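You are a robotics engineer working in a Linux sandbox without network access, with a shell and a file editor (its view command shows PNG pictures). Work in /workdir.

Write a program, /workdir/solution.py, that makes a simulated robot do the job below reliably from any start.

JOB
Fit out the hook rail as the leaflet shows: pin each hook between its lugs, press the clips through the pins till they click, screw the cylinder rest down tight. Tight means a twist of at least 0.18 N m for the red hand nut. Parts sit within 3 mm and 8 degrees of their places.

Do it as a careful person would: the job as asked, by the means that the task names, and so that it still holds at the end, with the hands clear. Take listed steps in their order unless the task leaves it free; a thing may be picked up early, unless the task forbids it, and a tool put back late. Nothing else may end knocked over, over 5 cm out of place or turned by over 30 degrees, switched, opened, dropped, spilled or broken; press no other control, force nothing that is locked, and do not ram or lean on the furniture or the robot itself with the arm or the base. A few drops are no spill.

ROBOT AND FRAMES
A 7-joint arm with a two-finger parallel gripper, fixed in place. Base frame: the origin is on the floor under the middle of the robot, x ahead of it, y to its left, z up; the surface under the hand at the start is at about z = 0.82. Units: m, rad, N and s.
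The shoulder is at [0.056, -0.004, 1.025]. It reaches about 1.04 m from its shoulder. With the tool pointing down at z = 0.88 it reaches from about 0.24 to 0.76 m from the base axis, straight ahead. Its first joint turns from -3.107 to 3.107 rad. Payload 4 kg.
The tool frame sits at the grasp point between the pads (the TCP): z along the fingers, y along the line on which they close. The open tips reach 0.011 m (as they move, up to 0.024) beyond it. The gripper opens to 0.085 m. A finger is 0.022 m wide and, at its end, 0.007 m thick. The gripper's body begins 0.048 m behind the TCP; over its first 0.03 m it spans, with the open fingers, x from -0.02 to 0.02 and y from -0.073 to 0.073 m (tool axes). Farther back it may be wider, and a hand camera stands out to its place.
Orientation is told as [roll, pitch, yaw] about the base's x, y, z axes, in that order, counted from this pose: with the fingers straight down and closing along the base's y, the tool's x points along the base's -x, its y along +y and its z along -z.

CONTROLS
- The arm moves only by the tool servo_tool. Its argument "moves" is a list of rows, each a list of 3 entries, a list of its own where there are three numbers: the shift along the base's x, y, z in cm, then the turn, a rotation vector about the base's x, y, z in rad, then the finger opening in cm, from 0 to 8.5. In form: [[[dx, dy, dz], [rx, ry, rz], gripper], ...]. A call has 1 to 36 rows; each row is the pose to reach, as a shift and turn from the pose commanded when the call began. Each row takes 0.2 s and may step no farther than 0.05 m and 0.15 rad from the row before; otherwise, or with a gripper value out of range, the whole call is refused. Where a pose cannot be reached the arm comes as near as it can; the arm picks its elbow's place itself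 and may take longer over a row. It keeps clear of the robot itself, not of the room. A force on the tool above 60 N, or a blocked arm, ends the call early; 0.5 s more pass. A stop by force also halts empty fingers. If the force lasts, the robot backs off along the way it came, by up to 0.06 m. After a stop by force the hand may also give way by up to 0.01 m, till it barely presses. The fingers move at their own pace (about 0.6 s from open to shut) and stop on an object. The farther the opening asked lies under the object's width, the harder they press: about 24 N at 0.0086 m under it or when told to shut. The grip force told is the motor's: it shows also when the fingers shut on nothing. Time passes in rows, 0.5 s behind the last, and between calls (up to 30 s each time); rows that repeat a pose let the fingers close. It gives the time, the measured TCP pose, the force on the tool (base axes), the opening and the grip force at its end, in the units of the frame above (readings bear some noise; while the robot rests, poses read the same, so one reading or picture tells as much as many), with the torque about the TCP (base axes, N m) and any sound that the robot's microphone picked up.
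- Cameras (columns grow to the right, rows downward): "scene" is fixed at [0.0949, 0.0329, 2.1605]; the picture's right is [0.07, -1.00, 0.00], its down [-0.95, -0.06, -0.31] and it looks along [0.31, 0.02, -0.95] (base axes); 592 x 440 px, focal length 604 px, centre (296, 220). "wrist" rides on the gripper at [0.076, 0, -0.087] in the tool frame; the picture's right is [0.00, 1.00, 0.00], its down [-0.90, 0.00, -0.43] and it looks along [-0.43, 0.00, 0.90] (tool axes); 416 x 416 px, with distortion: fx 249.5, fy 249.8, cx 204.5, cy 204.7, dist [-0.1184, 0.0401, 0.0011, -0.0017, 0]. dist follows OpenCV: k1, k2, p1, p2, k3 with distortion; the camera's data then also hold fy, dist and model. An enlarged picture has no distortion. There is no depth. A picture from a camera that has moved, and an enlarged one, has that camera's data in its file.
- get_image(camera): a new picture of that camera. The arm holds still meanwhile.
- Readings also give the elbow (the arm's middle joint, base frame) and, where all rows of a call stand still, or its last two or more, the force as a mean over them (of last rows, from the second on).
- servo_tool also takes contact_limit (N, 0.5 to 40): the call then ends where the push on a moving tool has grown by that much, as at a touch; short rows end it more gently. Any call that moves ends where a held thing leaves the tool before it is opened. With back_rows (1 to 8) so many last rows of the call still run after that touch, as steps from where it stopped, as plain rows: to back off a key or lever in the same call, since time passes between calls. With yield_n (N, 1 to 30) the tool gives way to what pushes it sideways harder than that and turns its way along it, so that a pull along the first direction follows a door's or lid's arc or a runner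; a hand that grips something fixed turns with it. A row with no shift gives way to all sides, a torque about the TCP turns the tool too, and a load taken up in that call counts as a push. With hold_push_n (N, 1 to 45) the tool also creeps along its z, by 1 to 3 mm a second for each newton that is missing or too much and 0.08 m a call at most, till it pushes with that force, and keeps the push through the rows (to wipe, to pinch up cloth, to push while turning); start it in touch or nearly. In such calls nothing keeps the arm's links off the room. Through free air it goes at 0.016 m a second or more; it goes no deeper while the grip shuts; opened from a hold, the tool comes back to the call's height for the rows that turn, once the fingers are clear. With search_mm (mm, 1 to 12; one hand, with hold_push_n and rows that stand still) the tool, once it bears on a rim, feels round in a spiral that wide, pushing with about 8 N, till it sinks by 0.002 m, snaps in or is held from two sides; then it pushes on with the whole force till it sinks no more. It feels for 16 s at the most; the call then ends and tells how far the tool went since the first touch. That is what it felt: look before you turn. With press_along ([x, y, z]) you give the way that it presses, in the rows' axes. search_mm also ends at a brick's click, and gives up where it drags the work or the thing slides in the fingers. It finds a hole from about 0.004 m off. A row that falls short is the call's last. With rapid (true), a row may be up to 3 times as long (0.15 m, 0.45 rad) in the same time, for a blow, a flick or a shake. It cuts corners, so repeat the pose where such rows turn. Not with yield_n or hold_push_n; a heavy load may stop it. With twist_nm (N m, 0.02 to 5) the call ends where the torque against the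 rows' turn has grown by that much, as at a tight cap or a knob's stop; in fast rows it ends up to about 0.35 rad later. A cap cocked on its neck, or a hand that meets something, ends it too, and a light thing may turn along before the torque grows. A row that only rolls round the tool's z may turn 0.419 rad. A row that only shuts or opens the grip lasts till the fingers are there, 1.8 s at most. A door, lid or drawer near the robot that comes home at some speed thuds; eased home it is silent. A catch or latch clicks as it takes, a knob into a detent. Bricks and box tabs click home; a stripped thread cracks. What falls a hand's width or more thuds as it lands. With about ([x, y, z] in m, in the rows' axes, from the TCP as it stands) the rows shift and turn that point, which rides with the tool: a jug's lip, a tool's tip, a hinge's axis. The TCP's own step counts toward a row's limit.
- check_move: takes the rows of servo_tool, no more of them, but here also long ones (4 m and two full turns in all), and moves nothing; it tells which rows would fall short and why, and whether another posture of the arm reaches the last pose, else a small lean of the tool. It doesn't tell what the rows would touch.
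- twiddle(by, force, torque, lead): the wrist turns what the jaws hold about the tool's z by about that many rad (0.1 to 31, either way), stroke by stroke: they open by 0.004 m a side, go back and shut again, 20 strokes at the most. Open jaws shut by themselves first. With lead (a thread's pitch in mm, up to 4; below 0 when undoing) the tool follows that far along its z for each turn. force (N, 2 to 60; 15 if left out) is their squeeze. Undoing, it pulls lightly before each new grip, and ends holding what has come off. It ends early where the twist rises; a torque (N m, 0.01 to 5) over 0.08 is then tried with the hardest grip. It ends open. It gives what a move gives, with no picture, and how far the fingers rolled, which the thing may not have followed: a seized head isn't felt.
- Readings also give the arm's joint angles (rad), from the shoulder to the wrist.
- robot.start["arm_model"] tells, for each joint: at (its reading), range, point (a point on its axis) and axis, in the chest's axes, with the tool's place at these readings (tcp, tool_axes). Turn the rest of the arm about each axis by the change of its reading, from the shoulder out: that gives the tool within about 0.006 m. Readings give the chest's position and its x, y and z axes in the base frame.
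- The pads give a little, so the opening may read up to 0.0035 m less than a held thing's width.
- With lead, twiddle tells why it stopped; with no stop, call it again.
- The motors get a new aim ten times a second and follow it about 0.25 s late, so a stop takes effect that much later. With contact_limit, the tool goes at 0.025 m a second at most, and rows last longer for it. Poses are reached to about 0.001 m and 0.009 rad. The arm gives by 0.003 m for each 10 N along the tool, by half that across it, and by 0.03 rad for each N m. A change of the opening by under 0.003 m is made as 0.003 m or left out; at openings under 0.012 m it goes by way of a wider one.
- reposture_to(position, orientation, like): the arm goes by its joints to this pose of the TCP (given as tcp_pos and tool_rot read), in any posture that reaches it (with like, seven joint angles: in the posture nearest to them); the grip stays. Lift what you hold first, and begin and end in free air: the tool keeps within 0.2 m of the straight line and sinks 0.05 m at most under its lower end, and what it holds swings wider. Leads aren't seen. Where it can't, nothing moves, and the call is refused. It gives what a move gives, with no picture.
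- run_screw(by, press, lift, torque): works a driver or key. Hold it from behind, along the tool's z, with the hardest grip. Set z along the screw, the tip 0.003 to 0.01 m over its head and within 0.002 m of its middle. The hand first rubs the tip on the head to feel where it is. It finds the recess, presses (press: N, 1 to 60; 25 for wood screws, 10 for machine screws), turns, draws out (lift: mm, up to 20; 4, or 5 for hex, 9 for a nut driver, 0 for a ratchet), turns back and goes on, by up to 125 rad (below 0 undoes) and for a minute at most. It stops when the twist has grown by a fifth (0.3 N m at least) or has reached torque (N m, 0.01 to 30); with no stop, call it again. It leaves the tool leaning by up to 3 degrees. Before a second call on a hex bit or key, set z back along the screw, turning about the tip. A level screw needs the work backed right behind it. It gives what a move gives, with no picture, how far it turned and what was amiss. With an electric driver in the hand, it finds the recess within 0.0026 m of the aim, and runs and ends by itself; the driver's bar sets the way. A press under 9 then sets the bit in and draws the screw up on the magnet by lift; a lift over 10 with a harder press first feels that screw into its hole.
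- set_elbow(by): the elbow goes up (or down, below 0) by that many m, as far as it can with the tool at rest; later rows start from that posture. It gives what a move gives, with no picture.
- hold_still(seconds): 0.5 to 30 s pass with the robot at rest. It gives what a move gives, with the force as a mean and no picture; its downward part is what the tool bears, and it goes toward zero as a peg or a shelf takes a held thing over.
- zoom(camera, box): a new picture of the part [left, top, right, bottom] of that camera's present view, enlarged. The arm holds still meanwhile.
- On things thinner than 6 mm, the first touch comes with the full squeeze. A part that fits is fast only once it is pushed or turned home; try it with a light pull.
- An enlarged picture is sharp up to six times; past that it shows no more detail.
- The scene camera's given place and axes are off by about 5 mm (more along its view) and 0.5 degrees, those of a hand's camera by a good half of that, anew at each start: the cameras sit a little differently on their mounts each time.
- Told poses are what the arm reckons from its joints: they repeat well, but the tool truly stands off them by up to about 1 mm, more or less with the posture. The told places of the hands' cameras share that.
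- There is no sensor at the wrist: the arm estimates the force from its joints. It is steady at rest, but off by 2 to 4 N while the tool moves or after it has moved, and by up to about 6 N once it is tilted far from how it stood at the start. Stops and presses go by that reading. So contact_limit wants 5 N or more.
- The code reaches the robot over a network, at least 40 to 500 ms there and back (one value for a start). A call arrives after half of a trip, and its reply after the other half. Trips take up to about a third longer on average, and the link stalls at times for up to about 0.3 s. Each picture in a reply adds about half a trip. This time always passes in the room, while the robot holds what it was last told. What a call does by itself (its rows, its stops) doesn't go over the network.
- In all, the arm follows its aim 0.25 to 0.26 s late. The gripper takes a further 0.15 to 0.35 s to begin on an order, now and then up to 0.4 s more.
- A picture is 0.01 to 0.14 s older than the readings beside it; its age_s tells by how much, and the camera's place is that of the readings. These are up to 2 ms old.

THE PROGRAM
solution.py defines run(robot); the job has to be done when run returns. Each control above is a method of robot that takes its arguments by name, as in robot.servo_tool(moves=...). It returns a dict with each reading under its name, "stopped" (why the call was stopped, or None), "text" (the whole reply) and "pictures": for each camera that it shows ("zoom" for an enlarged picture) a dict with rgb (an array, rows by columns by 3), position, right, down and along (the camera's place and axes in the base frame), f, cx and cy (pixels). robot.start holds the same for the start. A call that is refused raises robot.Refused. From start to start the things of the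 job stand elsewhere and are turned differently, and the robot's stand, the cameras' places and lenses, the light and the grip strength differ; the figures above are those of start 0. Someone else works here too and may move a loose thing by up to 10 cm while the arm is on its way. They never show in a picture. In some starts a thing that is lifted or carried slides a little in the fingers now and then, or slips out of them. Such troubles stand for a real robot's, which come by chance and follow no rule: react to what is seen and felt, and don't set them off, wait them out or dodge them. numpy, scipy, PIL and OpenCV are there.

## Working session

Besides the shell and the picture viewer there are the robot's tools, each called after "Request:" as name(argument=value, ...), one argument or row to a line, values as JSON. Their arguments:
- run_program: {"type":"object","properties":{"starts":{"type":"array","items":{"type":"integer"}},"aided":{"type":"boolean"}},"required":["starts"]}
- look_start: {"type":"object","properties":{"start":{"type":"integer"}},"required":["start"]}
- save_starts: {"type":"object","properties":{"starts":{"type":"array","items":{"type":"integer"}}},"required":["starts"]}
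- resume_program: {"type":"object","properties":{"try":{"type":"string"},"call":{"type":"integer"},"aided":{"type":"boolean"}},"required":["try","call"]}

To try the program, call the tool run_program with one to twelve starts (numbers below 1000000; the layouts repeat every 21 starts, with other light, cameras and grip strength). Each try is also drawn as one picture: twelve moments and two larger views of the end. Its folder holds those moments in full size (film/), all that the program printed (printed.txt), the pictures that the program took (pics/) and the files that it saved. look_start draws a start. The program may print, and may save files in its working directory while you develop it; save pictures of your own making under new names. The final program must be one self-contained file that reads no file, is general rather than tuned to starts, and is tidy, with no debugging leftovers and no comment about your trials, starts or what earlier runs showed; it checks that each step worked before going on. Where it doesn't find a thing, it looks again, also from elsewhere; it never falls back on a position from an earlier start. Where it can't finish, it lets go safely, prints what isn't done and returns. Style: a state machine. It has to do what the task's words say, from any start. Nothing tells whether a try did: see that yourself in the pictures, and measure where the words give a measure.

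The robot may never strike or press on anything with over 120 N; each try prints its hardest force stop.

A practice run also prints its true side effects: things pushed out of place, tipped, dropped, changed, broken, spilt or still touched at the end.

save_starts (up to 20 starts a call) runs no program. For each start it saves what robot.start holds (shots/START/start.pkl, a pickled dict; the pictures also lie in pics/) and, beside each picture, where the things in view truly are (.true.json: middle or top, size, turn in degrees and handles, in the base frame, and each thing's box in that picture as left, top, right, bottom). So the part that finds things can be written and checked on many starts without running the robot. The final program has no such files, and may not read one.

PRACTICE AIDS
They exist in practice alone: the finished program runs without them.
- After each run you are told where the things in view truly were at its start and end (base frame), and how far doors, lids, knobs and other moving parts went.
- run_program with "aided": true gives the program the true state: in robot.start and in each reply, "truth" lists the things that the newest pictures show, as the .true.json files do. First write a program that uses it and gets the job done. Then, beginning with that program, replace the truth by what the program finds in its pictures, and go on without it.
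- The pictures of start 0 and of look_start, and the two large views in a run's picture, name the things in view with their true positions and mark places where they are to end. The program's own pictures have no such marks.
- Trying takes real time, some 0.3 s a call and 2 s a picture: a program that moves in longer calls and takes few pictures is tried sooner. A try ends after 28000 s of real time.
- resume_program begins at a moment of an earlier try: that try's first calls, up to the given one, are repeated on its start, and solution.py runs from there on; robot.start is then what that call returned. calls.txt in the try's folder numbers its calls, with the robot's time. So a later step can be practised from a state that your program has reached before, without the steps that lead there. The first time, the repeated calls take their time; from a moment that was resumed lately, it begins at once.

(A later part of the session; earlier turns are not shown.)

```bash
cd /workdir; cat dev/e_place.py
```

```text
# ---------------------------------------------------------------- the workplace

FLAT = spread(4, 4, 1, 0.2, 0.2, 3)
SEEN = 0.42
OVERVIEW = 0.17


def angle_between(a, b):
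    return np.arccos(np.clip(unit(a) @ unit(b), -1, 1))


class Workplace(Arm):
    """The arm together with what it knows of the table: where things are, and how to get about among them."""

    def __init__(self, robot):
        super().__init__(robot)
        flip = turn(Z * np.pi)
        self.rail, self.leaflet = Thing("hook rail", RAIL, STEEL), Thing("leaflet", LEAFLET, PAPER)
        self.blocks = [Thing("hook block", HOOK_BLOCK, WOOD), Thing("pin block", PIN_BLOCK, WOOD)]
        pockets = [mm(x, 0, 20.6) @ way for x in POCKETS for way in (np.eye(4), flip)]
        cradles = [mm(x, 0, 22.8) @ turn(Z * way * DEG) @ mm(-20.4) for x in CRADLES for way in (90, -90)]
        slots = [mm(55, y, 7.9) @ way @ mm(y=-3) for y in SLOTS for way in (np.eye(4), flip)]
        sides = [turn(Y * pitch * DEG) for pitch in (90, -90)]
        self.hooks = [Thing(name, shape, None, [lying(shape, pitch) for pitch in (0, 90, -90)], [[np.eye(4)], sides], self.blocks[0], pockets)
                      for name, shape in (("cylinder hook", CYLINDER_HOOK), ("hose hook", HOSE_HOOK))]
        flat, on_head = lying(PIN, 2.5), lying(PIN, -90)
        self.pins = [Thing(f"{side} pin", PIN, None, [flat, on_head], [[flat], [on_head]], self.blocks[1], cradles)
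                     for side in ("left", "right")]
        self.clips = [Thing(f"{side} clip", CLIP, GOLD, [lying(CLIP, 90), lying(CLIP, -90)], [[], sides], self.blocks[1], slots)
                      for side in ("left", "right")]
        self.rest = Thing("cylinder rest", REST, STEEL, rests=[[np.eye(4)], [turn(X * 90 * DEG)]])
        self.nut = Thing("hand nut", NUT, RED, [lying(NUT, roll=roll) for roll in (0, 90, 63, 180)],
                         [[np.eye(4)], [turn(X * 90 * DEG) @ turn(Z * a * DEG) for a in range(0, 360, 60)]])
        self.loose = [*self.blocks, self.rest, self.nut, *self.hooks, *self.clips, *self.pins]
        self.held, self.hold, self.album = None, None, []

    def around(self, *but):
        return [t for t in [self.rail, self.leaflet, *self.loose] if t.pose is not None and t is not self.held and t not in but]

    def solids(self, point, *but):
        """What may hide a point from the camera."""
        near = [t for t in self.around(self.leaflet, *but) if np.linalg.norm(t.centre - point) < t.shape.model.radius + 0.1]
        carried = [(self.held.shape.model, self.pose @ self.hold)] if self.held not in (None, *but) else []
        return [(t.shape.model, t.pose) for t in near] + carried

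    # ------------------------------------------------------------ getting about

    def room(self, obstacles, T, floor=None):
        """How far the hand, and what it holds, keep from everything at a tool pose."""
        room = obstacles.clearance(hand_shape(round(self.opening)), T, floor)
        return min(room, obstacles.clearance(self.held.shape, T @ self.hold, floor)) if self.held else room

    def route(self, goal):
        """Legs to a pose: straight, or else up, across and down; None if there is no way.

        Long legs pass above the height of all loose things, since someone may have moved them. A leg is a pose
        and whether the wrist may turn the long way round to it.
        """
        start, obstacles = self.pose, Obstacles(self.around())
        leave, arrive = (min(self.room(obstacles, T) - 1 * MM, 6 * MM) for T in (start, goal))
        most = max(1, self.kinematics.strain(start) + 0.1, self.kinematics.strain(goal) + 0.1)
        tops = [apply(t.pose, t.shape.model.points)[:, 2].max() if t.pose is not None else TABLE + t.shape.model.radius * 2
                for t in self.loose if not t.fitted and t is not self.held and t not in self.blocks]
        floor = min(max([TABLE + 25 * MM, *tops]), TABLE + 0.1)

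        def free(A, B, margin, floor=None, turning=False):
            poses = between(A, B, 12 * MM, 0.08, self.extra_turn(A, B, goal) if turning else 0.0)
            return (all(self.kinematics.strain(T) < most for T in poses[::3])
                    and all(self.room(obstacles, T, floor) > margin for T in poses))

        def gate(T, level, margin, wide):
            """A pose in the open, at a level or above, from which the way to T is free."""
            ways = self.kinematics.bearing(T[:3, 3]) + np.array([180, 135, -135, 90, -90, 45, -45, 0]) * DEG
            for distance, way in [(0, 0), *product((0.02, 0.045, 0.08, 0.13), ways)]:
                P = shift(distance * np.cos(way), distance * np.sin(way), max(level - T[2, 3], 0)) @ T
                if self.kinematics.strain(P) < most and self.room(obstacles, P, floor) > wide + 1 * MM and free(P, T, margin):
                    return P
            return None

        def upright(T, radius):
            return shift(*(unit(T[:3, 3] * (1, 1, 0)) * radius + Z * T[2, 3])) @ turn(Z * twist(T @ DOWN)) @ DOWN

        near = np.linalg.norm(offset(start, goal) / spread(60, 60, 60, 30, 30, 30)) < 1 and not self.extra_turn(start, goal)
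        if free(start, goal, min(leave, arrive)) if near else free(start, goal, 12 * MM, floor, True):
            return [(goal, not near)]
        for wide, level in product((12 * MM, 5 * MM), min(start[2, 3], goal[2, 3]) + np.arange(0.02, 0.36, 0.025)):
            A = gate(start, level, leave, wide)
            B = None if A is None else gate(goal, level, arrive, wide)
            if B is None:
                continue
            for across in [[(B, True)]] + [[(upright(A, r), False), (upright(B, r), True), (B, False)] for r in (0.54, 0.62, 0.47)]:
                if all(free(P, Q, wide, floor, turning) for (P, _), (Q, turning) in zip([(A, False)] + across, across)):
                    return [(A, False), *across, (goal, False)]
        return None

    def take(self, legs):
        if legs is None:
            raise Trouble("there is no free way for the hand")
        for k, (T, turning) in enumerate(legs, 1):
            if abs(self.reading["joint angles"][2]) > 0.9:
                self.call("set_elbow", by=0.4)
            if np.linalg.norm(offset(self.pose, T) / spread(1.5, 1.5, 1.5, 1, 1, 1)) > 1 or (turning and len(legs) > 1):
                self.move(T, 0.03 if k == len(legs) > 1 else 0.045, legs[-1][0] if turning else None)

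    def travel(self, goal, legs=None):
        """Goes to a pose; where the arm falls short, it tries once more from the plain posture."""
        try:
            self.take(legs or self.route(goal))
        except OutOfReach:
            self.unwind()
            self.take(self.route(goal))

    def stand_at(self, poses):
        """Goes with open fingers to the first of the poses that is free and within reach; tells if there was one."""
        obstacles = Obstacles(self.around())
        fine = (T for T in poses if self.kinematics.strain(T) < 1 and abs(self.kinematics.joints(T)[6]) < 2.9
                and obstacles.clearance(hand_shape(85), T) > 12 * MM)
        for T in islice(fine, 6):
            legs = self.route(T)
            if legs is None:
                continue
            try:
                self.travel(T, legs)
            except OutOfReach:
                continue
            if self.order < 85:
                self.grip(85)
            return True
        return False

    def look_down_on(self, point, slant=0.0):
        """A picture of the table round a point, from high above."""
        point = np.r_[point[:2], TABLE]
        if self.stand_at(looking_at(point, self.kinematics.bearing(point) + side * DEG, slant + lean * DEG, distance)
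                         for lean in (0, -12, 12, -24, 24) for side in (0, 60, -60) for distance in (0.42, 0.36, 0.31)):
            return self.view(point, OVERVIEW)
        return None

    def look_at(self, points, side, lean, half, thing, distance=0.21, unlike=()):
        """A close picture of points of a thing, from about the given side and lean and unlike other views; or None."""
        centre = (points.min(0) + points.max(0)) / 2
        solids = self.solids(centre, thing)

        def sight(side, lean):
            return np.array([np.cos(side) * np.sin(lean), np.sin(side) * np.sin(lean), np.cos(lean)])

        options = []
        for s in side + np.arange(12) * 30 * DEG:
            for slope in np.array([0, 25, 45]) * DEG:
                eye = centre + sight(s, slope) * distance
                hidden = np.any([m.hides(apply(inv(T), eye), apply(inv(T), points)) for m, T in solids] + [0 * points[:, 0]], 0)
                cost = 2 * hidden.mean() + angle_between(sight(s, slope), sight(side, lean)) + 0.1 * abs(wrap(s - side))
                cost += 2 * any(angle_between(eye - centre, v.eye - centre) < 35 * DEG for v in unlike)
                for farther in (0, 0.06):
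                    T = looking_at(centre, s, slope, distance + farther)
                    options.append((cost + 4 * farther + 0.6 * self.kinematics.strain(T), T))
        return self.view(centre, half) if self.stand_at(T for _, T in sorted(options, key=lambda option: option[0])) else None

    # ------------------------------------------------------------ the rail, and the camera on its mount

    def see_pads(self):
        """Finds roughly how the camera sits on its mount, from the pads of the open fingers."""
        self.grip(85)
        views = [self.view(apply(self.pose, np.array([2, side * 45.5, -6]) * MM), 24 * MM) for side in (-1, 1)]
        for view in views:
            view.occluders = []
        fit = Fit(views, OPEN_PADS, views[0].tool, covariance(spread(3, 3, 3, 0.4, 0.4, 0.4), CAMERA), starts=300)
        if fit.quality < SEEN:
            raise Trouble("the fingers were not made out in the picture")
        self.mount = inv(CAMERA) @ inv(fit.pose) @ views[0].pose
        return fit

    def see_rail(self, view):
        """Looks for the rail, with its front to the robot, and for the leaflet behind it."""
        for _, guess in search(view, RAIL.model, np.eye(4), STEEL, covered(view, []), 4):
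            if guess[:2, 1] @ guess[:2, 3] > 0:
                fit = max((Fit([view], RAIL.model, guess @ mm(x), spread(12, 4, 1, 0.1, 0.1, 1.5), starts=60)
                           for x in range(-60, 61, 20)), key=lambda f: f.quality)
                if fit.quality > 0.55:
                    self.rail.pose = fit.pose
                    break
        else:
            return False
        for _, guess in search(view, LEAFLET.model, np.eye(4), PAPER, covered(view, [(RAIL.model, self.rail.pose)])):
            if guess[:2, 1] @ self.rail.pose[:2, 1] > 0.8:
                fit = Fit([view], LEAFLET.model, guess, spread(20, 8, 1, 0.3, 0.1, 2.5))
                if fit.quality > 0.55:
                    self.leaflet.pose = fit.pose
                    return True
        return False

    def measure_rail(self, pads):
        """Looks at the rail from all round, and solves for its pose together with the camera's mount."""
        sightings = []
        for x, side, lean, distance, half in [(0, 90, 0, 0.36, 0.18), (-1, 180, 45, 0.2, 0.06), (-1, 60, 0, 0.2, 0.06),
                                              (1, 120, 25, 0.2, 0.06), (1, 0, 45, 0.2, 0.06), (0, -60, 45, 0.22, 0.07)]:
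            spot = apply(self.rail.pose, np.array([[x * LUG_CENTRE, 0, PIN_LEVEL]]) * MM)
            view = self.look_at(spot, heading(self.rail.pose) + side * DEG, lean * DEG, half, self.rail, distance)
            frame = inv(self.rail.pose) @ shift(*spot[0])
            fit = view and Fit([view], RAIL.model, self.rail.pose, covariance(spread(2, 2, 2.5, 0.6, 0.6, 0.6), frame))
            if fit and fit.quality > SEEN:
                sightings.append((view, fit))
        if len(sightings) < 4:
            raise Trouble("the rail was not made out from close by")
        slack = covariance(spread(0.2, 0.2, 0.2, 0.02, 0.02, 0.02))

        def misfit(d):
            mount, rail = self.mount @ nudge(d[:6]), self.rail.pose @ nudge(d[6:])
            pairs = [(fit, inv(view.pose) @ fit.pose, inv(view.told @ mount) @ rail) for view, fit in sightings]
            pairs.append((pads, inv(CAMERA @ self.mount), inv(CAMERA @ mount)))
            return np.concatenate([np.linalg.solve(np.linalg.cholesky(fit.covariance + slack), offset(seen, due))
                                   for fit, seen, due in pairs])

        d = least_squares(misfit, np.zeros(12), x_scale=MM, loss="soft_l1", f_scale=2).x
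        self.mount, self.rail.pose = self.mount @ nudge(d[:6]), self.rail.pose @ nudge(d[6:])

    # ------------------------------------------------------------ the loose things

    def review(self, view, wanted=None):
        """Checks the loose things in a picture from above, and looks in it for those that are missing."""
        for thing in self.loose:
            if thing.fitted:
                continue
            if thing.pose is not None and self.gone(view, thing):
                for other in self.loose:
                    if other.holder is thing and not other.fitted and self.at_home(other):
                        other.lose()
                thing.lose()
            if thing.pose is None:
                thing.pose = self.spot(view, thing, thing is wanted)

    def at_home(self, thing):
        return thing.pose is not None and thing.holder is not None and thing.holder.pose is not None and any(
            np.linalg.norm(offset(thing.holder.pose @ home, thing.pose)[:3]) < 6 * MM for home in thing.homes)

    def gone(self, view, thing):
        """Whether the picture shows the place of a thing, and the thing is not there."""
        points = apply(thing.pose, thing.shape.model.points)
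        if self.at_home(thing) or view.inside(view.project(points), 8).mean() < 0.7:
            return False
        fit = Fit([view], thing.shape.model, thing.pose, FLAT / 3, self.solids(thing.centre, thing), 10, 1)
        return fit.count > 15 and fit.quality < (0.3 if thing.shape is PIN else SEEN)

    def spot(self, view, thing, thorough):
        """Where a picture from above seems to show a thing, if anywhere."""
        model, holder, rod = thing.shape.model, thing.holder, thing.shape is PIN
        homes = [holder.pose @ home for home in thing.homes] if holder and holder.pose is not None else []
        rivals = [t.centre for t in self.around(thing) if t.shape is thing.shape or (thing in self.hooks and t in self.hooks)]

        def new(T):
            centre = apply(T, model.centre)
            return (all(np.linalg.norm(centre - c) > (12 * MM if rod else 25 * MM) for c in rivals)
                    and all(np.linalg.norm(offset(miss, T) / spread(8, 8, 12, 60, 60, 60)) > 1 for miss in thing.misses)
                    and view.inside(view.project(centre), 10) and 0.25 < np.linalg.norm(centre[:2]) < 1)

        def best(guesses, sigma, least):
            fits = [(score, Fit([view], model, T, sigma, self.solids(T[:3, 3], thing), 30, 2)) for score, T in guesses if new(T)]
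            fits = [(fit.quality + score / 2, fit.pose) for score, fit in fits if fit.quality > least]
            return max(fits, key=lambda pair: pair[0])[1] if fits else None

        pose = best([(0, T) for T in homes], FLAT / 3, 0.56 if rod else 0)
        if pose is None and (thorough or rod or not holder):
            hidden = covered(view, [(t.shape.model, t.pose) for t in self.around(*self.blocks, thing)])
            found = [g for lie in thing.lies for g in search(view, model, lie, thing.finish, hidden, 4)]
            found = [(score, next((H for H in homes if np.linalg.norm(offset(H, T) / spread(9, 9, 40, 30, 30, 15)) < 1), T))
                     for score, T in found if score > (0.55 if thorough else 0.72)]
            pose = best(found, FLAT, SEEN if thorough or not rod else 0.5)
        return pose

    def stations(self):
        """Points over which the camera covers the table round the rail."""
        spots = [(0, -70), (-290, -60), (290, -60), (0, -270), (-290, -270), (290, -270), (330, 170), (-330, 170),
                 (-540, -100), (540, -100)]
        return [apply(self.rail.pose, np.array([x, y, 0]) * MM) for x, y in spots]

    def inspect(self, thing):
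        """Measures a thing from two sides, starting from where it is thought to be; tells whether it was there."""
        model, views = thing.shape.model, []
        first = heading(thing.pose) + np.pi
        second = min((first + k * np.pi / 2 for k in (-1, 1)), key=lambda s: abs(wrap(s - self.kinematics.bearing(thing.centre))))
        for side, lean, least in ((first, 45 * DEG, SEEN - 0.05), (second, 25 * DEG, SEEN)):
            points = apply(thing.pose, model.points[np.linspace(0, len(model.points) - 1, 30).astype(int)])
            views.append(self.look_at(points, side, lean, model.radius + 9 * MM, thing, unlike=views))
            if views[-1] is None or (thing in self.hooks and self.tell_hooks_apart(thing, views) is not thing):
                return False
            if not self.refit(thing, views, spread(3, 3, 4, 3, 4, 4), least):
                return False
        return True

    def measure_blocks(self):
        for block in self.blocks:
            view = block.pose is not None and self.look_down_on(block.centre)
            if view and not self.refit(block, [view], FLAT):
                self.review(view)

    def tell_hooks_apart(self, thing, views):
        """Which hook is at the place of one, since they look alike from above; puts a mix-up right."""
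        others, sigma = self.solids(thing.centre, *self.hooks), spread(3, 3, 4, 3, 4, 4)
        fits = [(Fit(views, hook.shape.model, thing.pose @ turn(way), covariance(sigma, shift(*hook.shape.model.centre)), others), hook)
                for hook in self.hooks if hook is thing or not hook.fitted for way in (0 * Z, np.pi * Z)]
        fit, hook = max(fits, key=lambda pair: pair[0].quality)
        if fit.quality < 0.55:
            return None
        thing.pose = hook.pose
        hook.pose = fit.pose
        return hook

    def refit(self, thing, views, sigma, least=SEEN):
        """Fits a thing anew to the views; a pin may be rolled any way round."""
        model, others = thing.shape.model, self.solids(thing.centre, thing)
        middle = shift(*(model.centre * (X if thing.shape is PIN else 1)))
        fit = Fit(views, model, thing.pose, covariance(sigma, middle), others)
        if thing.shape is PIN and sigma[3] > 2 * DEG:
            rolls = [Fit(views, model, fit.pose @ turn(X * roll * DEG), covariance(spread(1.5, 1.5, 2, 10, 3, 2), middle), others, 40, 2)
                     for roll in range(0, 360, 30)]
            fit = Fit(views, model, max(rolls, key=lambda f: f.quality).pose, covariance(spread(1, 1, 1, 6, 2, 2), middle), others)
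        if fit.quality > least:
            thing.pose = fit.pose
        return fit.quality > least

    def still_there(self, thing):
        """A last look before a grasp; tells whether the thing is where it was, and sets its pose right."""
        model = thing.shape.model
        view = self.view(thing.centre, model.radius + 9 * MM)
        if not self.refit(thing, [view], spread(0.5, 0.5, 0.4, 0.7, 0.7, 0.7)):
            return False
        level = inv(thing.pose) @ shift(*thing.centre)
        here, moved_ = (Fit([view], model, thing.pose, covariance(sigma, level), self.solids(thing.centre, thing))
                        for sigma in (spread(0.3, 0.3, 0.3, 0.3, 0.3, 0.3), spread(6, 6, 0.3, 0.3, 0.3, 8)))
        return moved_.quality < here.quality + 0.1

    def discern(self, thing, point):
        """Looks at a point from three sides for a thing in any attitude; tells whether it is there."""
        thing.pose, model, views = None, thing.shape.model, []
        probe = point + np.array([Z, X, -X, Y, -Y]) * 10 * MM
        for side, lean in ((0, 0), (70, 45), (-70, 45)):
            side = self.kinematics.bearing(point) + np.pi + side * DEG
            views.append(self.look_at(probe, side, lean * DEG, 1.5 * model.radius + 20 * MM, thing, 0.23, views))
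            if views[-1] is None:
                return False
            explain(views[-1], self.solids(point))
        thing.pose = self.best_attitude(thing, views, point)
        return thing.pose is not None

    def best_attitude(self, thing, views, point):
        model, others = thing.shape.model, self.solids(point)
        step = model.radius / MM / 14
        wide, narrow = (covariance(spread(*[step * k] * 3, *[7 * k] * 3), shift(*model.centre)) for k in (1, 0.4))

        def merit(fit):
            return (fit.quality - 0.3) * fit.count

        guesses = attitudes(views, model, point)
        guesses += attitudes(views, model, apply(guesses[0], model.centre))
        fits = [Fit(views, model, T, wide, others, 30, 2) for T in guesses]
        fits = [Fit(views, model, fit.pose, narrow, others) for fit in sorted(fits, key=merit)[-8:]]
        fits = [fit for fit in fits if fit.quality > SEEN + 0.05 and lowest(thing.shape, fit.pose) > TABLE - 5 * MM]
        return max(fits, key=merit).pose if fits else None

    def keep_picture(self, view):
        """Keeps a picture from above, with what was where, to tell later what has changed in it."""
        self.album.append((self.pose, view, {thing: thing.pose for thing in self.loose}))

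    def changes(self, page, thing):
        """Takes a kept picture anew, and lists the points where something unknown of the thing's size has come."""
        pose, earlier, then = page
        if not self.stand_at([pose]):
            return []
        view = self.view(earlier.target, OVERVIEW)
        self.review(view)
        moved_ = [(t.shape.model, T) for t in self.loose for T in (then[t], t.pose) if T is not None and t is not thing
                  and (then[t] is None or t.pose is None or np.linalg.norm(offset(then[t], t.pose) / spread(5, 5, 5, 9, 9, 9)) > 1)]
        hidden = cv2.dilate(covered(view, moved_).astype(np.uint8), np.ones((7, 7), np.uint8)) > 0
        obstacles = Obstacles(self.around(thing))
        return [obstacles.first_hit(view.eye, view.ray(pixel)) - view.ray(pixel) * 10 * MM
                for _, pixel in new_edges(view, earlier, hidden, thing.shape.model.radius)]

    def confirm(self, thing, doubt=False):
        """Whether a thing is where it is thought to be, lying that way or (the only test in doubt) any way."""
        centre = thing.centre
        if not doubt and self.inspect(thing):
            return True
        if thing.pose is not None and np.linalg.norm(thing.centre - centre) > 25 * MM and self.inspect(thing):
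            return True
        return self.discern(thing, centre) and self.inspect(thing)

    def locate(self, thing, doubt):
        """Finds a thing for certain: where it was, else where something has changed, else anywhere on the table."""
        if thing.pose is not None:
            view = self.look_down_on(thing.centre)
            if view:
                self.review(view)
            if thing.pose is not None and self.confirm(thing, doubt):
                return
        thing.lose()
        near, tried = self.rail.centre if thing.last_seen is None else thing.last_seen, []
        pages = [] if thing.last_seen is None else self.album
        for page in sorted(pages, key=lambda page: np.linalg.norm(page[1].target - near)):
            for point in sorted(self.changes(page, thing), key=lambda point: np.linalg.norm(point - near)):
                if all(np.linalg.norm(point - p) > 20 * MM for p in tried):
                    tried.append(point)
                    if self.discern(thing, point) and self.inspect(thing):
                        return
        thing.misses = []
        for spot in sorted(self.stations(), key=lambda spot: np.linalg.norm(spot - near)):
            for _ in range(2):
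                thing.lose()
                view = self.look_down_on(spot)
                if view:
                    self.review(view, thing)
                if thing.pose is None:
                    break
                thing.misses.append(thing.pose)
                if self.confirm(thing, doubt):
                    return
        thing.lose()
        thing.last_seen = near
        raise Trouble(f"the {thing.name} was not found")
```

```bash
cd /workdir; cat dev/c_arm.py dev/dbg.py
```

```text
# ---------------------------------------------------------------- the arm

DOWN = np.diag([-1.0, 1.0, -1.0, 1.0])
HIGH = 1.21


class Trouble(Exception):
    """A step did not work; the state machine looks again and retries."""


class OutOfReach(Trouble):
    """The arm fell short of a pose, as when it has wound itself up."""


class Kinematics:
    """The arm as an upper arm, a forearm and a hand, with the elbow straight up."""

    def __init__(self, start):
        model = start["arm_model"]
        chain = np.array([model["point"][k] for k in (1, 3, 5)] + [model["tcp"]]) + start["chest position"]
        self.shoulder, self.limits = chain[0], np.array(model["range"])
        self.upper, self.fore, self.hand = np.linalg.norm(np.diff(chain, axis=0), axis=1)

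    def bearing(self, point):
        return np.arctan2(point[1] - self.shoulder[1], point[0] - self.shoulder[0])

    def joints(self, T):
        wrist = T[:3, 3] - self.hand * T[:3, 2]
        span = np.linalg.norm(wrist - self.shoulder)
        elbow = np.arccos(np.clip((span ** 2 - self.upper ** 2 - self.fore ** 2) / (2 * self.upper * self.fore), -1, 1))
        shoulder = (np.arccos((wrist[2] - self.shoulder[2]) / span)
                    - np.arctan2(self.fore * np.sin(elbow), self.upper + self.fore * np.cos(elbow)))
        R = turn(-Y * (shoulder + elbow)) @ turn(-Z * self.bearing(wrist)) @ T
        return np.array([self.bearing(wrist), shoulder, 0, elbow, -np.arctan2(R[1, 2], R[0, 2]),
                         np.arccos(np.clip(R[2, 2], -1, 1)), np.arctan2(R[2, 1], R[2, 0])])

    def strain(self, T):
        """0 for a pose that the arm takes with ease, 1 or more for one that it cannot be trusted to reach."""
        q = self.joints(T)
        return max(0, (0.8 - q[3]) / 0.45, (q[3] - self.limits[3, 1] + 0.25) / 0.2, (q[5] - self.limits[5, 1] + 0.3) / 0.2,
                   (0.5 - q[5]) / 0.2, (0.13 - q[1]) / 0.1, abs(q[4]) - 0.8, min(abs(q[6]) - self.limits[6, 1] + 0.3, 0.3) * 2)


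def twist(T):
    """The part of a rotation that is about the vertical."""
    return np.arctan2(T[1, 0] - T[0, 1], T[0, 0] + T[1, 1])


def wrap(angle):
    return (angle + np.pi) % (2 * np.pi) - np.pi


def between(A, B, step=0.045, turn_step=0.12, extra_turn=0.0):
    """Poses from A (left out) to B; the turn about the vertical is the short one, plus extra_turn."""
    spin = twist(B @ inv(A)) + extra_turn
    lean = rotvec(turn(-Z * spin) @ B @ inv(A))
    way = B[:3, 3] - A[:3, 3]
    n = int(np.ceil(max(np.linalg.norm(way) / step, np.hypot(spin, np.linalg.norm(lean)) / turn_step, 1e-6)))
    poses = []
    for t in np.arange(1, n + 1) / n:
        poses.append(turn(Z * spin * t) @ turn(lean * t) @ A)
        poses[-1][:3, 3] = A[:3, 3] + way * t
    return poses


def looking_at(point, side, lean, distance, aside=10 * DEG):
    """The tool pose from which the camera sees a point from a distance.

    side is the compass direction from the tool to its camera, lean the angle of the sight line from straight
    down toward the fingers' side, aside the angle by which the point lies off the picture's middle, away from them.
    """
    T = turn(Z * (side + np.pi)) @ turn(Y * (25.5 * DEG - lean - aside)) @ DOWN
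    sight = apply(turn(Z * (side + np.pi)) @ turn(-Y * lean), -Z)
    return shift(*(point - distance * sight - apply(T, CAMERA[:3, 3]))) @ T


class Arm:
    """Moves and pictures. Tool poses are kept in the frame of the wrist camera's readings."""

    def __init__(self, robot):
        self.robot, self.reading = robot, robot.start
        self.lens = robot.start["pictures"]["wrist"]
        self.bias, self.mount = np.zeros(3), np.eye(4)
        self.order = 85.0
        self.heard, self.owed = "", np.zeros(3)
        self.kinematics = Kinematics(robot.start)

    @property
    def pose(self):
        T = shift(*(self.reading["tcp_pos"] + self.bias))
        T[:3, :3] = Rotation.from_euler("xyz", self.reading["tool_rot"]).as_matrix()
        return T @ DOWN

    @property
    def opening(self):
        return self.reading["opening"] / MM

    @property
    def force(self):
        return np.array(self.reading.get("mean force", self.reading["force"]))

    def call(self, name, **arguments):
        try:
            self.reading = getattr(self.robot, name)(**arguments)
        except self.robot.Refused as refusal:
            raise Trouble(f"{name} was refused: {refusal}") from None
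        self.heard += str(self.reading.get("heard", ""))
        stopped = self.reading["stopped"] or next((key for key in self.reading if "out of reach" in key), None)
        return stopped and stopped.split(";")[0]

    def extra_turn(self, *path):
        """The whole turns to add to the short way along a path from here, so that the wrist stays within its range."""
        poses = [path[0]] + [T for A, B in zip(path, path[1:]) for T in between(A, B, 0.2, 0.5)]
        rolls = np.unwrap([self.reading["joint angles"][6]] + [self.kinematics.joints(T)[6] for T in poses])
        return 0.0 if abs(rolls[-1]) < np.pi + 0.15 else -2 * np.pi * np.sign(rolls[-1])

    def follow(self, poses, **options):
        """Runs along the poses and comes to rest; returns why the arm stopped early, if it did."""
        for _ in range(len(poses) // 10 + 6):
            now = self.pose
            poses = between(now, poses[0], 0.049, 0.14) + poses[1:]
            turned = np.cumsum([np.linalg.norm(rotvec(a @ inv(b))) for a, b in zip(poses, [now] + poses)])
            n = min(34, int((turned < 2).sum()))
            batch, poses = poses[:n], poses[n:]
            rows = [[((T[:3, 3] - now[:3, 3]) * 100).tolist(), rotvec(T @ inv(now)).tolist(), self.order / 10]
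                    for T in batch + batch[-1:] * (0 if poses else 2)]
            stopped = self.call("servo_tool", moves=rows, **options)
            self.owed = np.zeros(3) if stopped else self.owed + batch[-1][:3, 3] - self.pose[:3, 3]
            if stopped or not poses:
                return stopped
        return "out of reach"

    def glide(self, poses):
        stopped = self.follow(poses)
        if stopped:
            raise Trouble(f"the arm stopped ({stopped})")

    def ease(self):
        """Takes back most of the way that the arm was told to go but could not, so that it barely presses."""
        if np.linalg.norm(self.owed) > 2.5 * MM:
            self.follow([shift(*(-0.8 * self.owed)) @ self.pose])

    def move(self, goal, step=0.045, then=None):
        """A straight move that has to arrive; given the pose that comes `then`, it may turn the long way round."""
        for turns in (self.extra_turn(self.pose, goal, then) if then is not None else 0.0, 0.0):
            stopped = self.follow(between(self.pose, goal, step, extra_turn=turns))
            error = offset(self.pose, goal)
            if stopped or np.linalg.norm(error[:3]) > 15 * MM:
                break
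            if np.linalg.norm(error[:3]) < 4 * MM and np.linalg.norm(error[3:]) < 3 * DEG:
                self.owed = np.zeros(3)
                return
        if stopped and "out of reach" not in stopped:
            raise Trouble(f"the arm stopped ({stopped})")
        raise OutOfReach("the arm fell short")

    def aim(self, goal, way, point, tolerance):
        """Lines a point of the tool up with its place at the goal, across the way that it will go next.

        The arm ignores steps under a millimetre, so each correction is made with a short run-up.
        """
        way = unit(way)
        for _ in range(5):
            miss = apply(goal, point) - apply(self.pose, point)
            if np.linalg.norm(np.cross(miss, way)) < tolerance * MM and np.linalg.norm(offset(self.pose, goal)[3:]) < 0.8 * DEG:
                return
            target = self.pose @ nudge(offset(self.pose, goal) * 0.85)
            self.glide([shift(*(-3 * MM * way)) @ target, target])

    def grip(self, opening):
        """Opens or shuts the fingers; on opening them, the arm gives up the way that it still owed."""
        self.order, self.owed = float(np.clip(opening, 0, 85)), self.owed * (opening < self.opening)
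        self.call("servo_tool", moves=[[[0, 0, 0], [0, 0, 0], self.order / 10]] * 4)

    def view(self, point, half):
        """An enlarged wrist picture of a point with `half` metres around it."""
        q = apply(inv(self.pose @ CAMERA @ self.mount), point)
        lens = self.lens
        size = np.array(lens["rgb"].shape[1::-1])
        slope = q[:2] / max(q[2], 0.02)
        k1, k2 = lens.get("dist", (0, 0))[:2]
        r2 = min(slope @ slope, 1.0)
        centre = slope * (1 + k1 * r2 + k2 * r2 ** 2) * lens["f"] + (lens["cx"], lens["cy"])
        reach = np.clip(half / max(q[2], 0.02) * lens["f"], size.min() / 12, size.min() / 2 - 0.1)
        centre = np.clip(centre, reach + 0.05, size - reach - 0.05)
        reply = self.robot.zoom(camera="wrist", box=np.r_[centre - reach, centre + reach].tolist())
        view = View(reply["pictures"]["zoom"], self.mount)
        view.tool, view.target = view.told @ inv(CAMERA), point
        view.occluders = [(hand_shape(round(self.opening)).model, view.tool)]
        self.bias = view.tool[:3, 3] - self.reading["tcp_pos"]
        return view

    def reposture(self, goal):
        """Goes to a pose high above the table by the joints, into the plain elbow-up posture."""
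        like = self.kinematics.joints(goal)
        angles = Rotation.from_matrix((goal @ DOWN)[:3, :3]).as_euler("xyz")
        self.call("reposture_to", position=(goal[:3, 3] - self.bias).tolist(), orientation=angles.tolist(), like=like.tolist())
        self.call("hold_still", seconds=0.5)

    def unwind(self):
        """Rises above everything, and there takes up the plain posture again."""
        bearing, here = self.kinematics.bearing(self.pose[:3, 3]), self.pose
        high = placed(0.52 * np.cos(bearing), 0.52 * np.sin(bearing), HIGH, bearing) @ DOWN
        self.follow(between(here, shift(z=max(HIGH - 0.15 - here[2, 3], 0.005)) @ here))
        self.follow(between(self.pose, shift(*(high[:3, 3] - self.pose[:3, 3])) @ self.pose))
        if self.pose[2, 3] < HIGH - 0.07:
            raise Trouble("the arm cannot rise")
        self.reposture(high)

# ======== dev only
import time,pickle,sys,os,warnings
warnings.filterwarnings("ignore",message="Gimbal")
np.set_printoptions(precision=2,suppress=True,linewidth=200); U=spread(1,1,1,1,1,1)
import signal
CAP=300
_T0=time.time()
def _alarm(*a): raise SystemError('watchdog alarm')
try: signal.signal(signal.SIGALRM,_alarm); signal.alarm(3300)
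except Exception as e: print('no alarm',e)
_LOG=open('log.txt','w',buffering=1); _N=[0]; _ARM=[None,None]; _FITS=[]; _VIEWS=[]; _HUNTS=[]
def note(*a): print(f"[{_N[0]}]",*a,file=_LOG)
def fmt(T): return np.r_[T[:3,3]*1000,Rotation.from_matrix(T[:3,:3]).as_euler('xyz',degrees=True)].round(2)
_NAMES={id(v.model):k for k,v in list(globals().items()) if isinstance(v,Shape)}; _NAMES[id(OPEN_PADS)]='PADS'
_fi=Fit.__init__
def _f(self,views,model,guess,prior,*a,**k):
    _fi(self,views,model,guess,prior,*a,**k); n=_NAMES.get(id(model)); _FITS.append(([v.n for v in views],n,guess,self.pose,self.quality))
    if sys._getframe(1).f_code.co_name not in ('see_hold','explain','best_attitude','<listcomp>','<genexpr>','spot','gone','tell_hooks_apart','measure_rail') and (not a or len(a)<3):
        note('  fit',n,[v.n for v in views],round(self.quality,2),self.count,'d',offset(guess,self.pose)/U)
Fit.__init__=_f
_vw=Arm.view
def _v(self,*a):
    _N[0]+=1; v=_vw(self,*a); v.n=_N[0]; v.opening=self.opening; _VIEWS.append({k:x for k,x in v.__dict__.items() if k not in('tone','occluders','explained')}); _ARM[0]=self; return v
Arm.view=_v
_cl=Arm.call
def _c(self,name,**k):
    if time.time()-_T0>1500 or _N[0]>(RESUME[1]+CAP if 'RESUME' in globals() else 1200): raise SystemError('watchdog')
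    _N[0]+=1; q0=np.array(self.reading['joint angles']); s=_cl(self,name,**k); r=self.reading
    if name=='set_elbow': return s
    if s and 'out of reach' in s: note('  joints',q0,'->',np.array(r['joint angles']),'model',self.kinematics.joints(self.pose))
    ex={q:r[q] for q in r if q not in ('t','tcp_pos','tool_rot','force','torque','opening','finger_force','joint angles','elbow','chest position','chest axes','text','pictures','stopped','truth','mean force') and 'joints allow' not in q and 'stopped in' not in q}
    if s or ex or name=='twiddle' or np.linalg.norm(self.force)>5: note('  call',name,{q:x for q,x in k.items() if q!='moves'},'stop:',s and s.replace('the force on the tool changed by as much as was asked','touch').replace('stopped in ',''),ex,'F',self.force,'M',np.array(r['torque']),'w',round(self.opening,1))
    return s
Arm.call=_c
_tv=Workplace.travel
def _t(self,goal,legs=None):
    _tv(self,goal,legs); q=np.array(self.reading['joint angles']); e=self.kinematics.joints(goal)
    if abs(q[2])>1.3: note('  swivel q',q,'model',e)
Workplace.travel=_t
def dump():
    pickle.dump(dict(views=_VIEWS,fits=_FITS,hunts=_HUNTS),open('data.pkl','wb'))

_SN={}
def _snap(j,name):
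    th=[j.rail,j.leaflet,*j.loose]
    _SN.setdefault(_N[0],pickle.dumps(dict(state=name,things=[(t.pose,t.last_seen,t.fitted) for t in th],fast=[s.fast for s in j.steps],step=j.steps.index(j.step) if j.step else None,held=j.held is not None,
       reading={k:j.reading[k] for k in ('tcp_pos','tool_rot','opening','joint angles')},grasp=j.grasp and j.grasp.__dict__,goal=j.goal and j.goal.__dict__,attempts=[s.attempts for s in j.steps],rest={k:getattr(j,k) for k in 'owed bias mount order hold back gap daring straight_on setbacks surveyed'.split()})))
    pickle.dump(_SN,open('snaps.pkl','wb'))
def _wrap(name):
    f=getattr(Job,name)
    def g(self,*a,**k):
        t=time.time(); p=self.step.part if self.step else None
        note('==',name,p.name if p else '','t',round(self.reading['t'])); _snap(self,name)
        try: r=f(self,*a,**k)
        except Trouble as e: note('!! TROUBLE',e); raise
        if name=='judge': note('  seat miss',offset(self.seat(self.step).pose,p.pose)/U if np.linalg.norm(offset(self.seat(self.step).pose,p.pose)[:3])<.05 else fmt(p.pose),'fitted',p.fitted)
        if name=='survey': pickle.dump([(P,{k:x for k,x in v.__dict__.items() if k!='occluders'},list(d.values())) for P,v,d in self.album],open('album.pkl','wb'))
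        if name=='judge' and 'RESUME' in globals() and p.fitted and p is _ARM[1]: return None
        if name=='survey': note('  mount',offset(np.eye(4),self.mount)/U,'rail',fmt(self.rail.pose),'missing',[t.name for t in self.loose if t.pose is None])
        return r
    g.__name__=name; setattr(Job,name,g)
for _n in 'survey find check judge pick drag carry push_on set_down press tighten recover put_aside look_back finish'.split(): _wrap(_n)
_bg=Job.best_grasp
def _b(self,pose,goals,*a,**k):
    t=time.time(); r=_bg(self,pose,goals,*a,**k)
    if r and not a: note('  grasp',r[0].args,'gap',round(r[1]),'slant',round(slant_of(self.part.pose@r[0].tool)/DEG),round(time.time()-t,1),'s')
    return r
Job.best_grasp=_b
_gi=Grasp.__init__
def _g(self,*a,**k): _gi(self,*a,**k); self.args=[np.round(x,1).tolist() for x in a]+list(k.items())
Grasp.__init__=_g
_cr=Job.creep
def _c2(self,end,*a):
    r=_cr(self,end,*a)
    if self.held and self.goal and sys._getframe(1).f_code.co_name=='slide_in': note('  part vs goal',offset(self.goal.pose,self.pose@self.hold)/U)
    return r
Job.creep=_c2
_sh=Job.see_hold
def _s(self):
    h=self.hold; v=_sh(self); c=shift(*apply(h,self.grasp.point)); note('  hold change (tool axes)',offset(c,self.hold@inv(h)@c)/U,'w',round(self.opening,1),'grip',self.reading['finger_force'],'q',round(max(f[4] for f in _FITS[-80:] if f[0]==_FITS[-1][0]),2)); return v
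Job.see_hold=_s
_ba=Workplace.best_attitude
def _ba2(self,thing,views,point):
    t=time.time(); n=len(_FITS); r=_ba(self,thing,views,point); _HUNTS.append(dict(thing=thing.name,views=[v.n for v in views],point=point,poses=[t.pose for t in [self.rail,self.leaflet,*self.loose]],result=r))
    note('  discern',thing.name,[v.n for v in views],(point*1000).round(),'q',sorted([round(f[4],2) for f in _FITS[-8:]])[::-1][:4],None if r is None else fmt(r),round(time.time()-t,1),'s'); return r
Workplace.best_attitude=_ba2
_ne=new_edges
def new_edges(view,earlier,hidden,size):
    r=_ne(view,earlier,hidden,size); _HUNTS.append(dict(view=view.n,earlier=earlier.n,hidden=hidden,size=size)); note('  changes',view.n,'vs',earlier.n,[(round(l*1000),p.tolist()) for l,p in r]); return r
for _n in ('feel_round','unwind'):
    def _w(self,*a,_f=getattr(Job,_n),_n=_n): note('  >>',_n,np.array(self.reading['joint angles']) if _n=='unwind' else ''); return _f(self,*a)
    setattr(Job,_n,_w)
_cg=Job.choose_goal
def _cg2(self,e):
    o=self.goal; r=_cg(self,e)
    if r and not self.goal.final: note('  goal cost',self.goal.cost)
    return r
Job.choose_goal=_cg2
_run=run
def run(robot):
    try:
        if 'RESUME' in globals():
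            import json; robot.start['pictures']['wrist']=dict(json.load(open(RESUME[0]+'/pics/000_wrist.json')),rgb=cv2.imread(RESUME[0]+'/pics/000_wrist.png'))
            d=pickle.loads(pickle.load(open(RESUME[0]+'/snaps.pkl','rb'))[RESUME[1]]); j=Job(robot); j.__dict__.update(d['rest']); _N[0]=RESUME[1]
            for t,(t.pose,t.last_seen,t.fitted) in zip([j.rail,j.leaflet,*j.loose],d['things']): pass
            for s,s.fast in zip(j.steps,d['fast']): pass
            j.step=j.steps[d['step']] if d['step'] is not None else None; j.held=j.part if d['held'] else None
            for k,C in (('grasp',Grasp),('goal',Goal)):
                if d[k]: o=C.__new__(C); o.__dict__.update(d[k]); setattr(j,k,o)
            if j.step and j.part.pose is not None: j.goals=j.list_goals()
            _ARM[1]=j.step and j.part
            if os.path.exists(RESUME[0]+'/album.pkl'):
                for P,vd,ps in pickle.load(open(RESUME[0]+'/album.pkl','rb')):
                    v=View.__new__(View); v.__dict__.update(vd); v.occluders=[]; j.album.append((P,v,dict(zip(j.loose,ps))))
            if d['grasp']: j.grasp.__dict__.setdefault('pinch',False)
            first=[getattr(j,d['state'])]; real=j.survey; j.survey=lambda: first.pop() if first else real
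            if 'EXPERIMENT' in globals(): EXPERIMENT(j)
            else: j.run()
        else: _run(robot)
    finally:
        import resource; note('peak MB',resource.getrusage(resource.RUSAGE_SELF).ru_maxrss//1024,'cpu',round(time.process_time())); dump()
```

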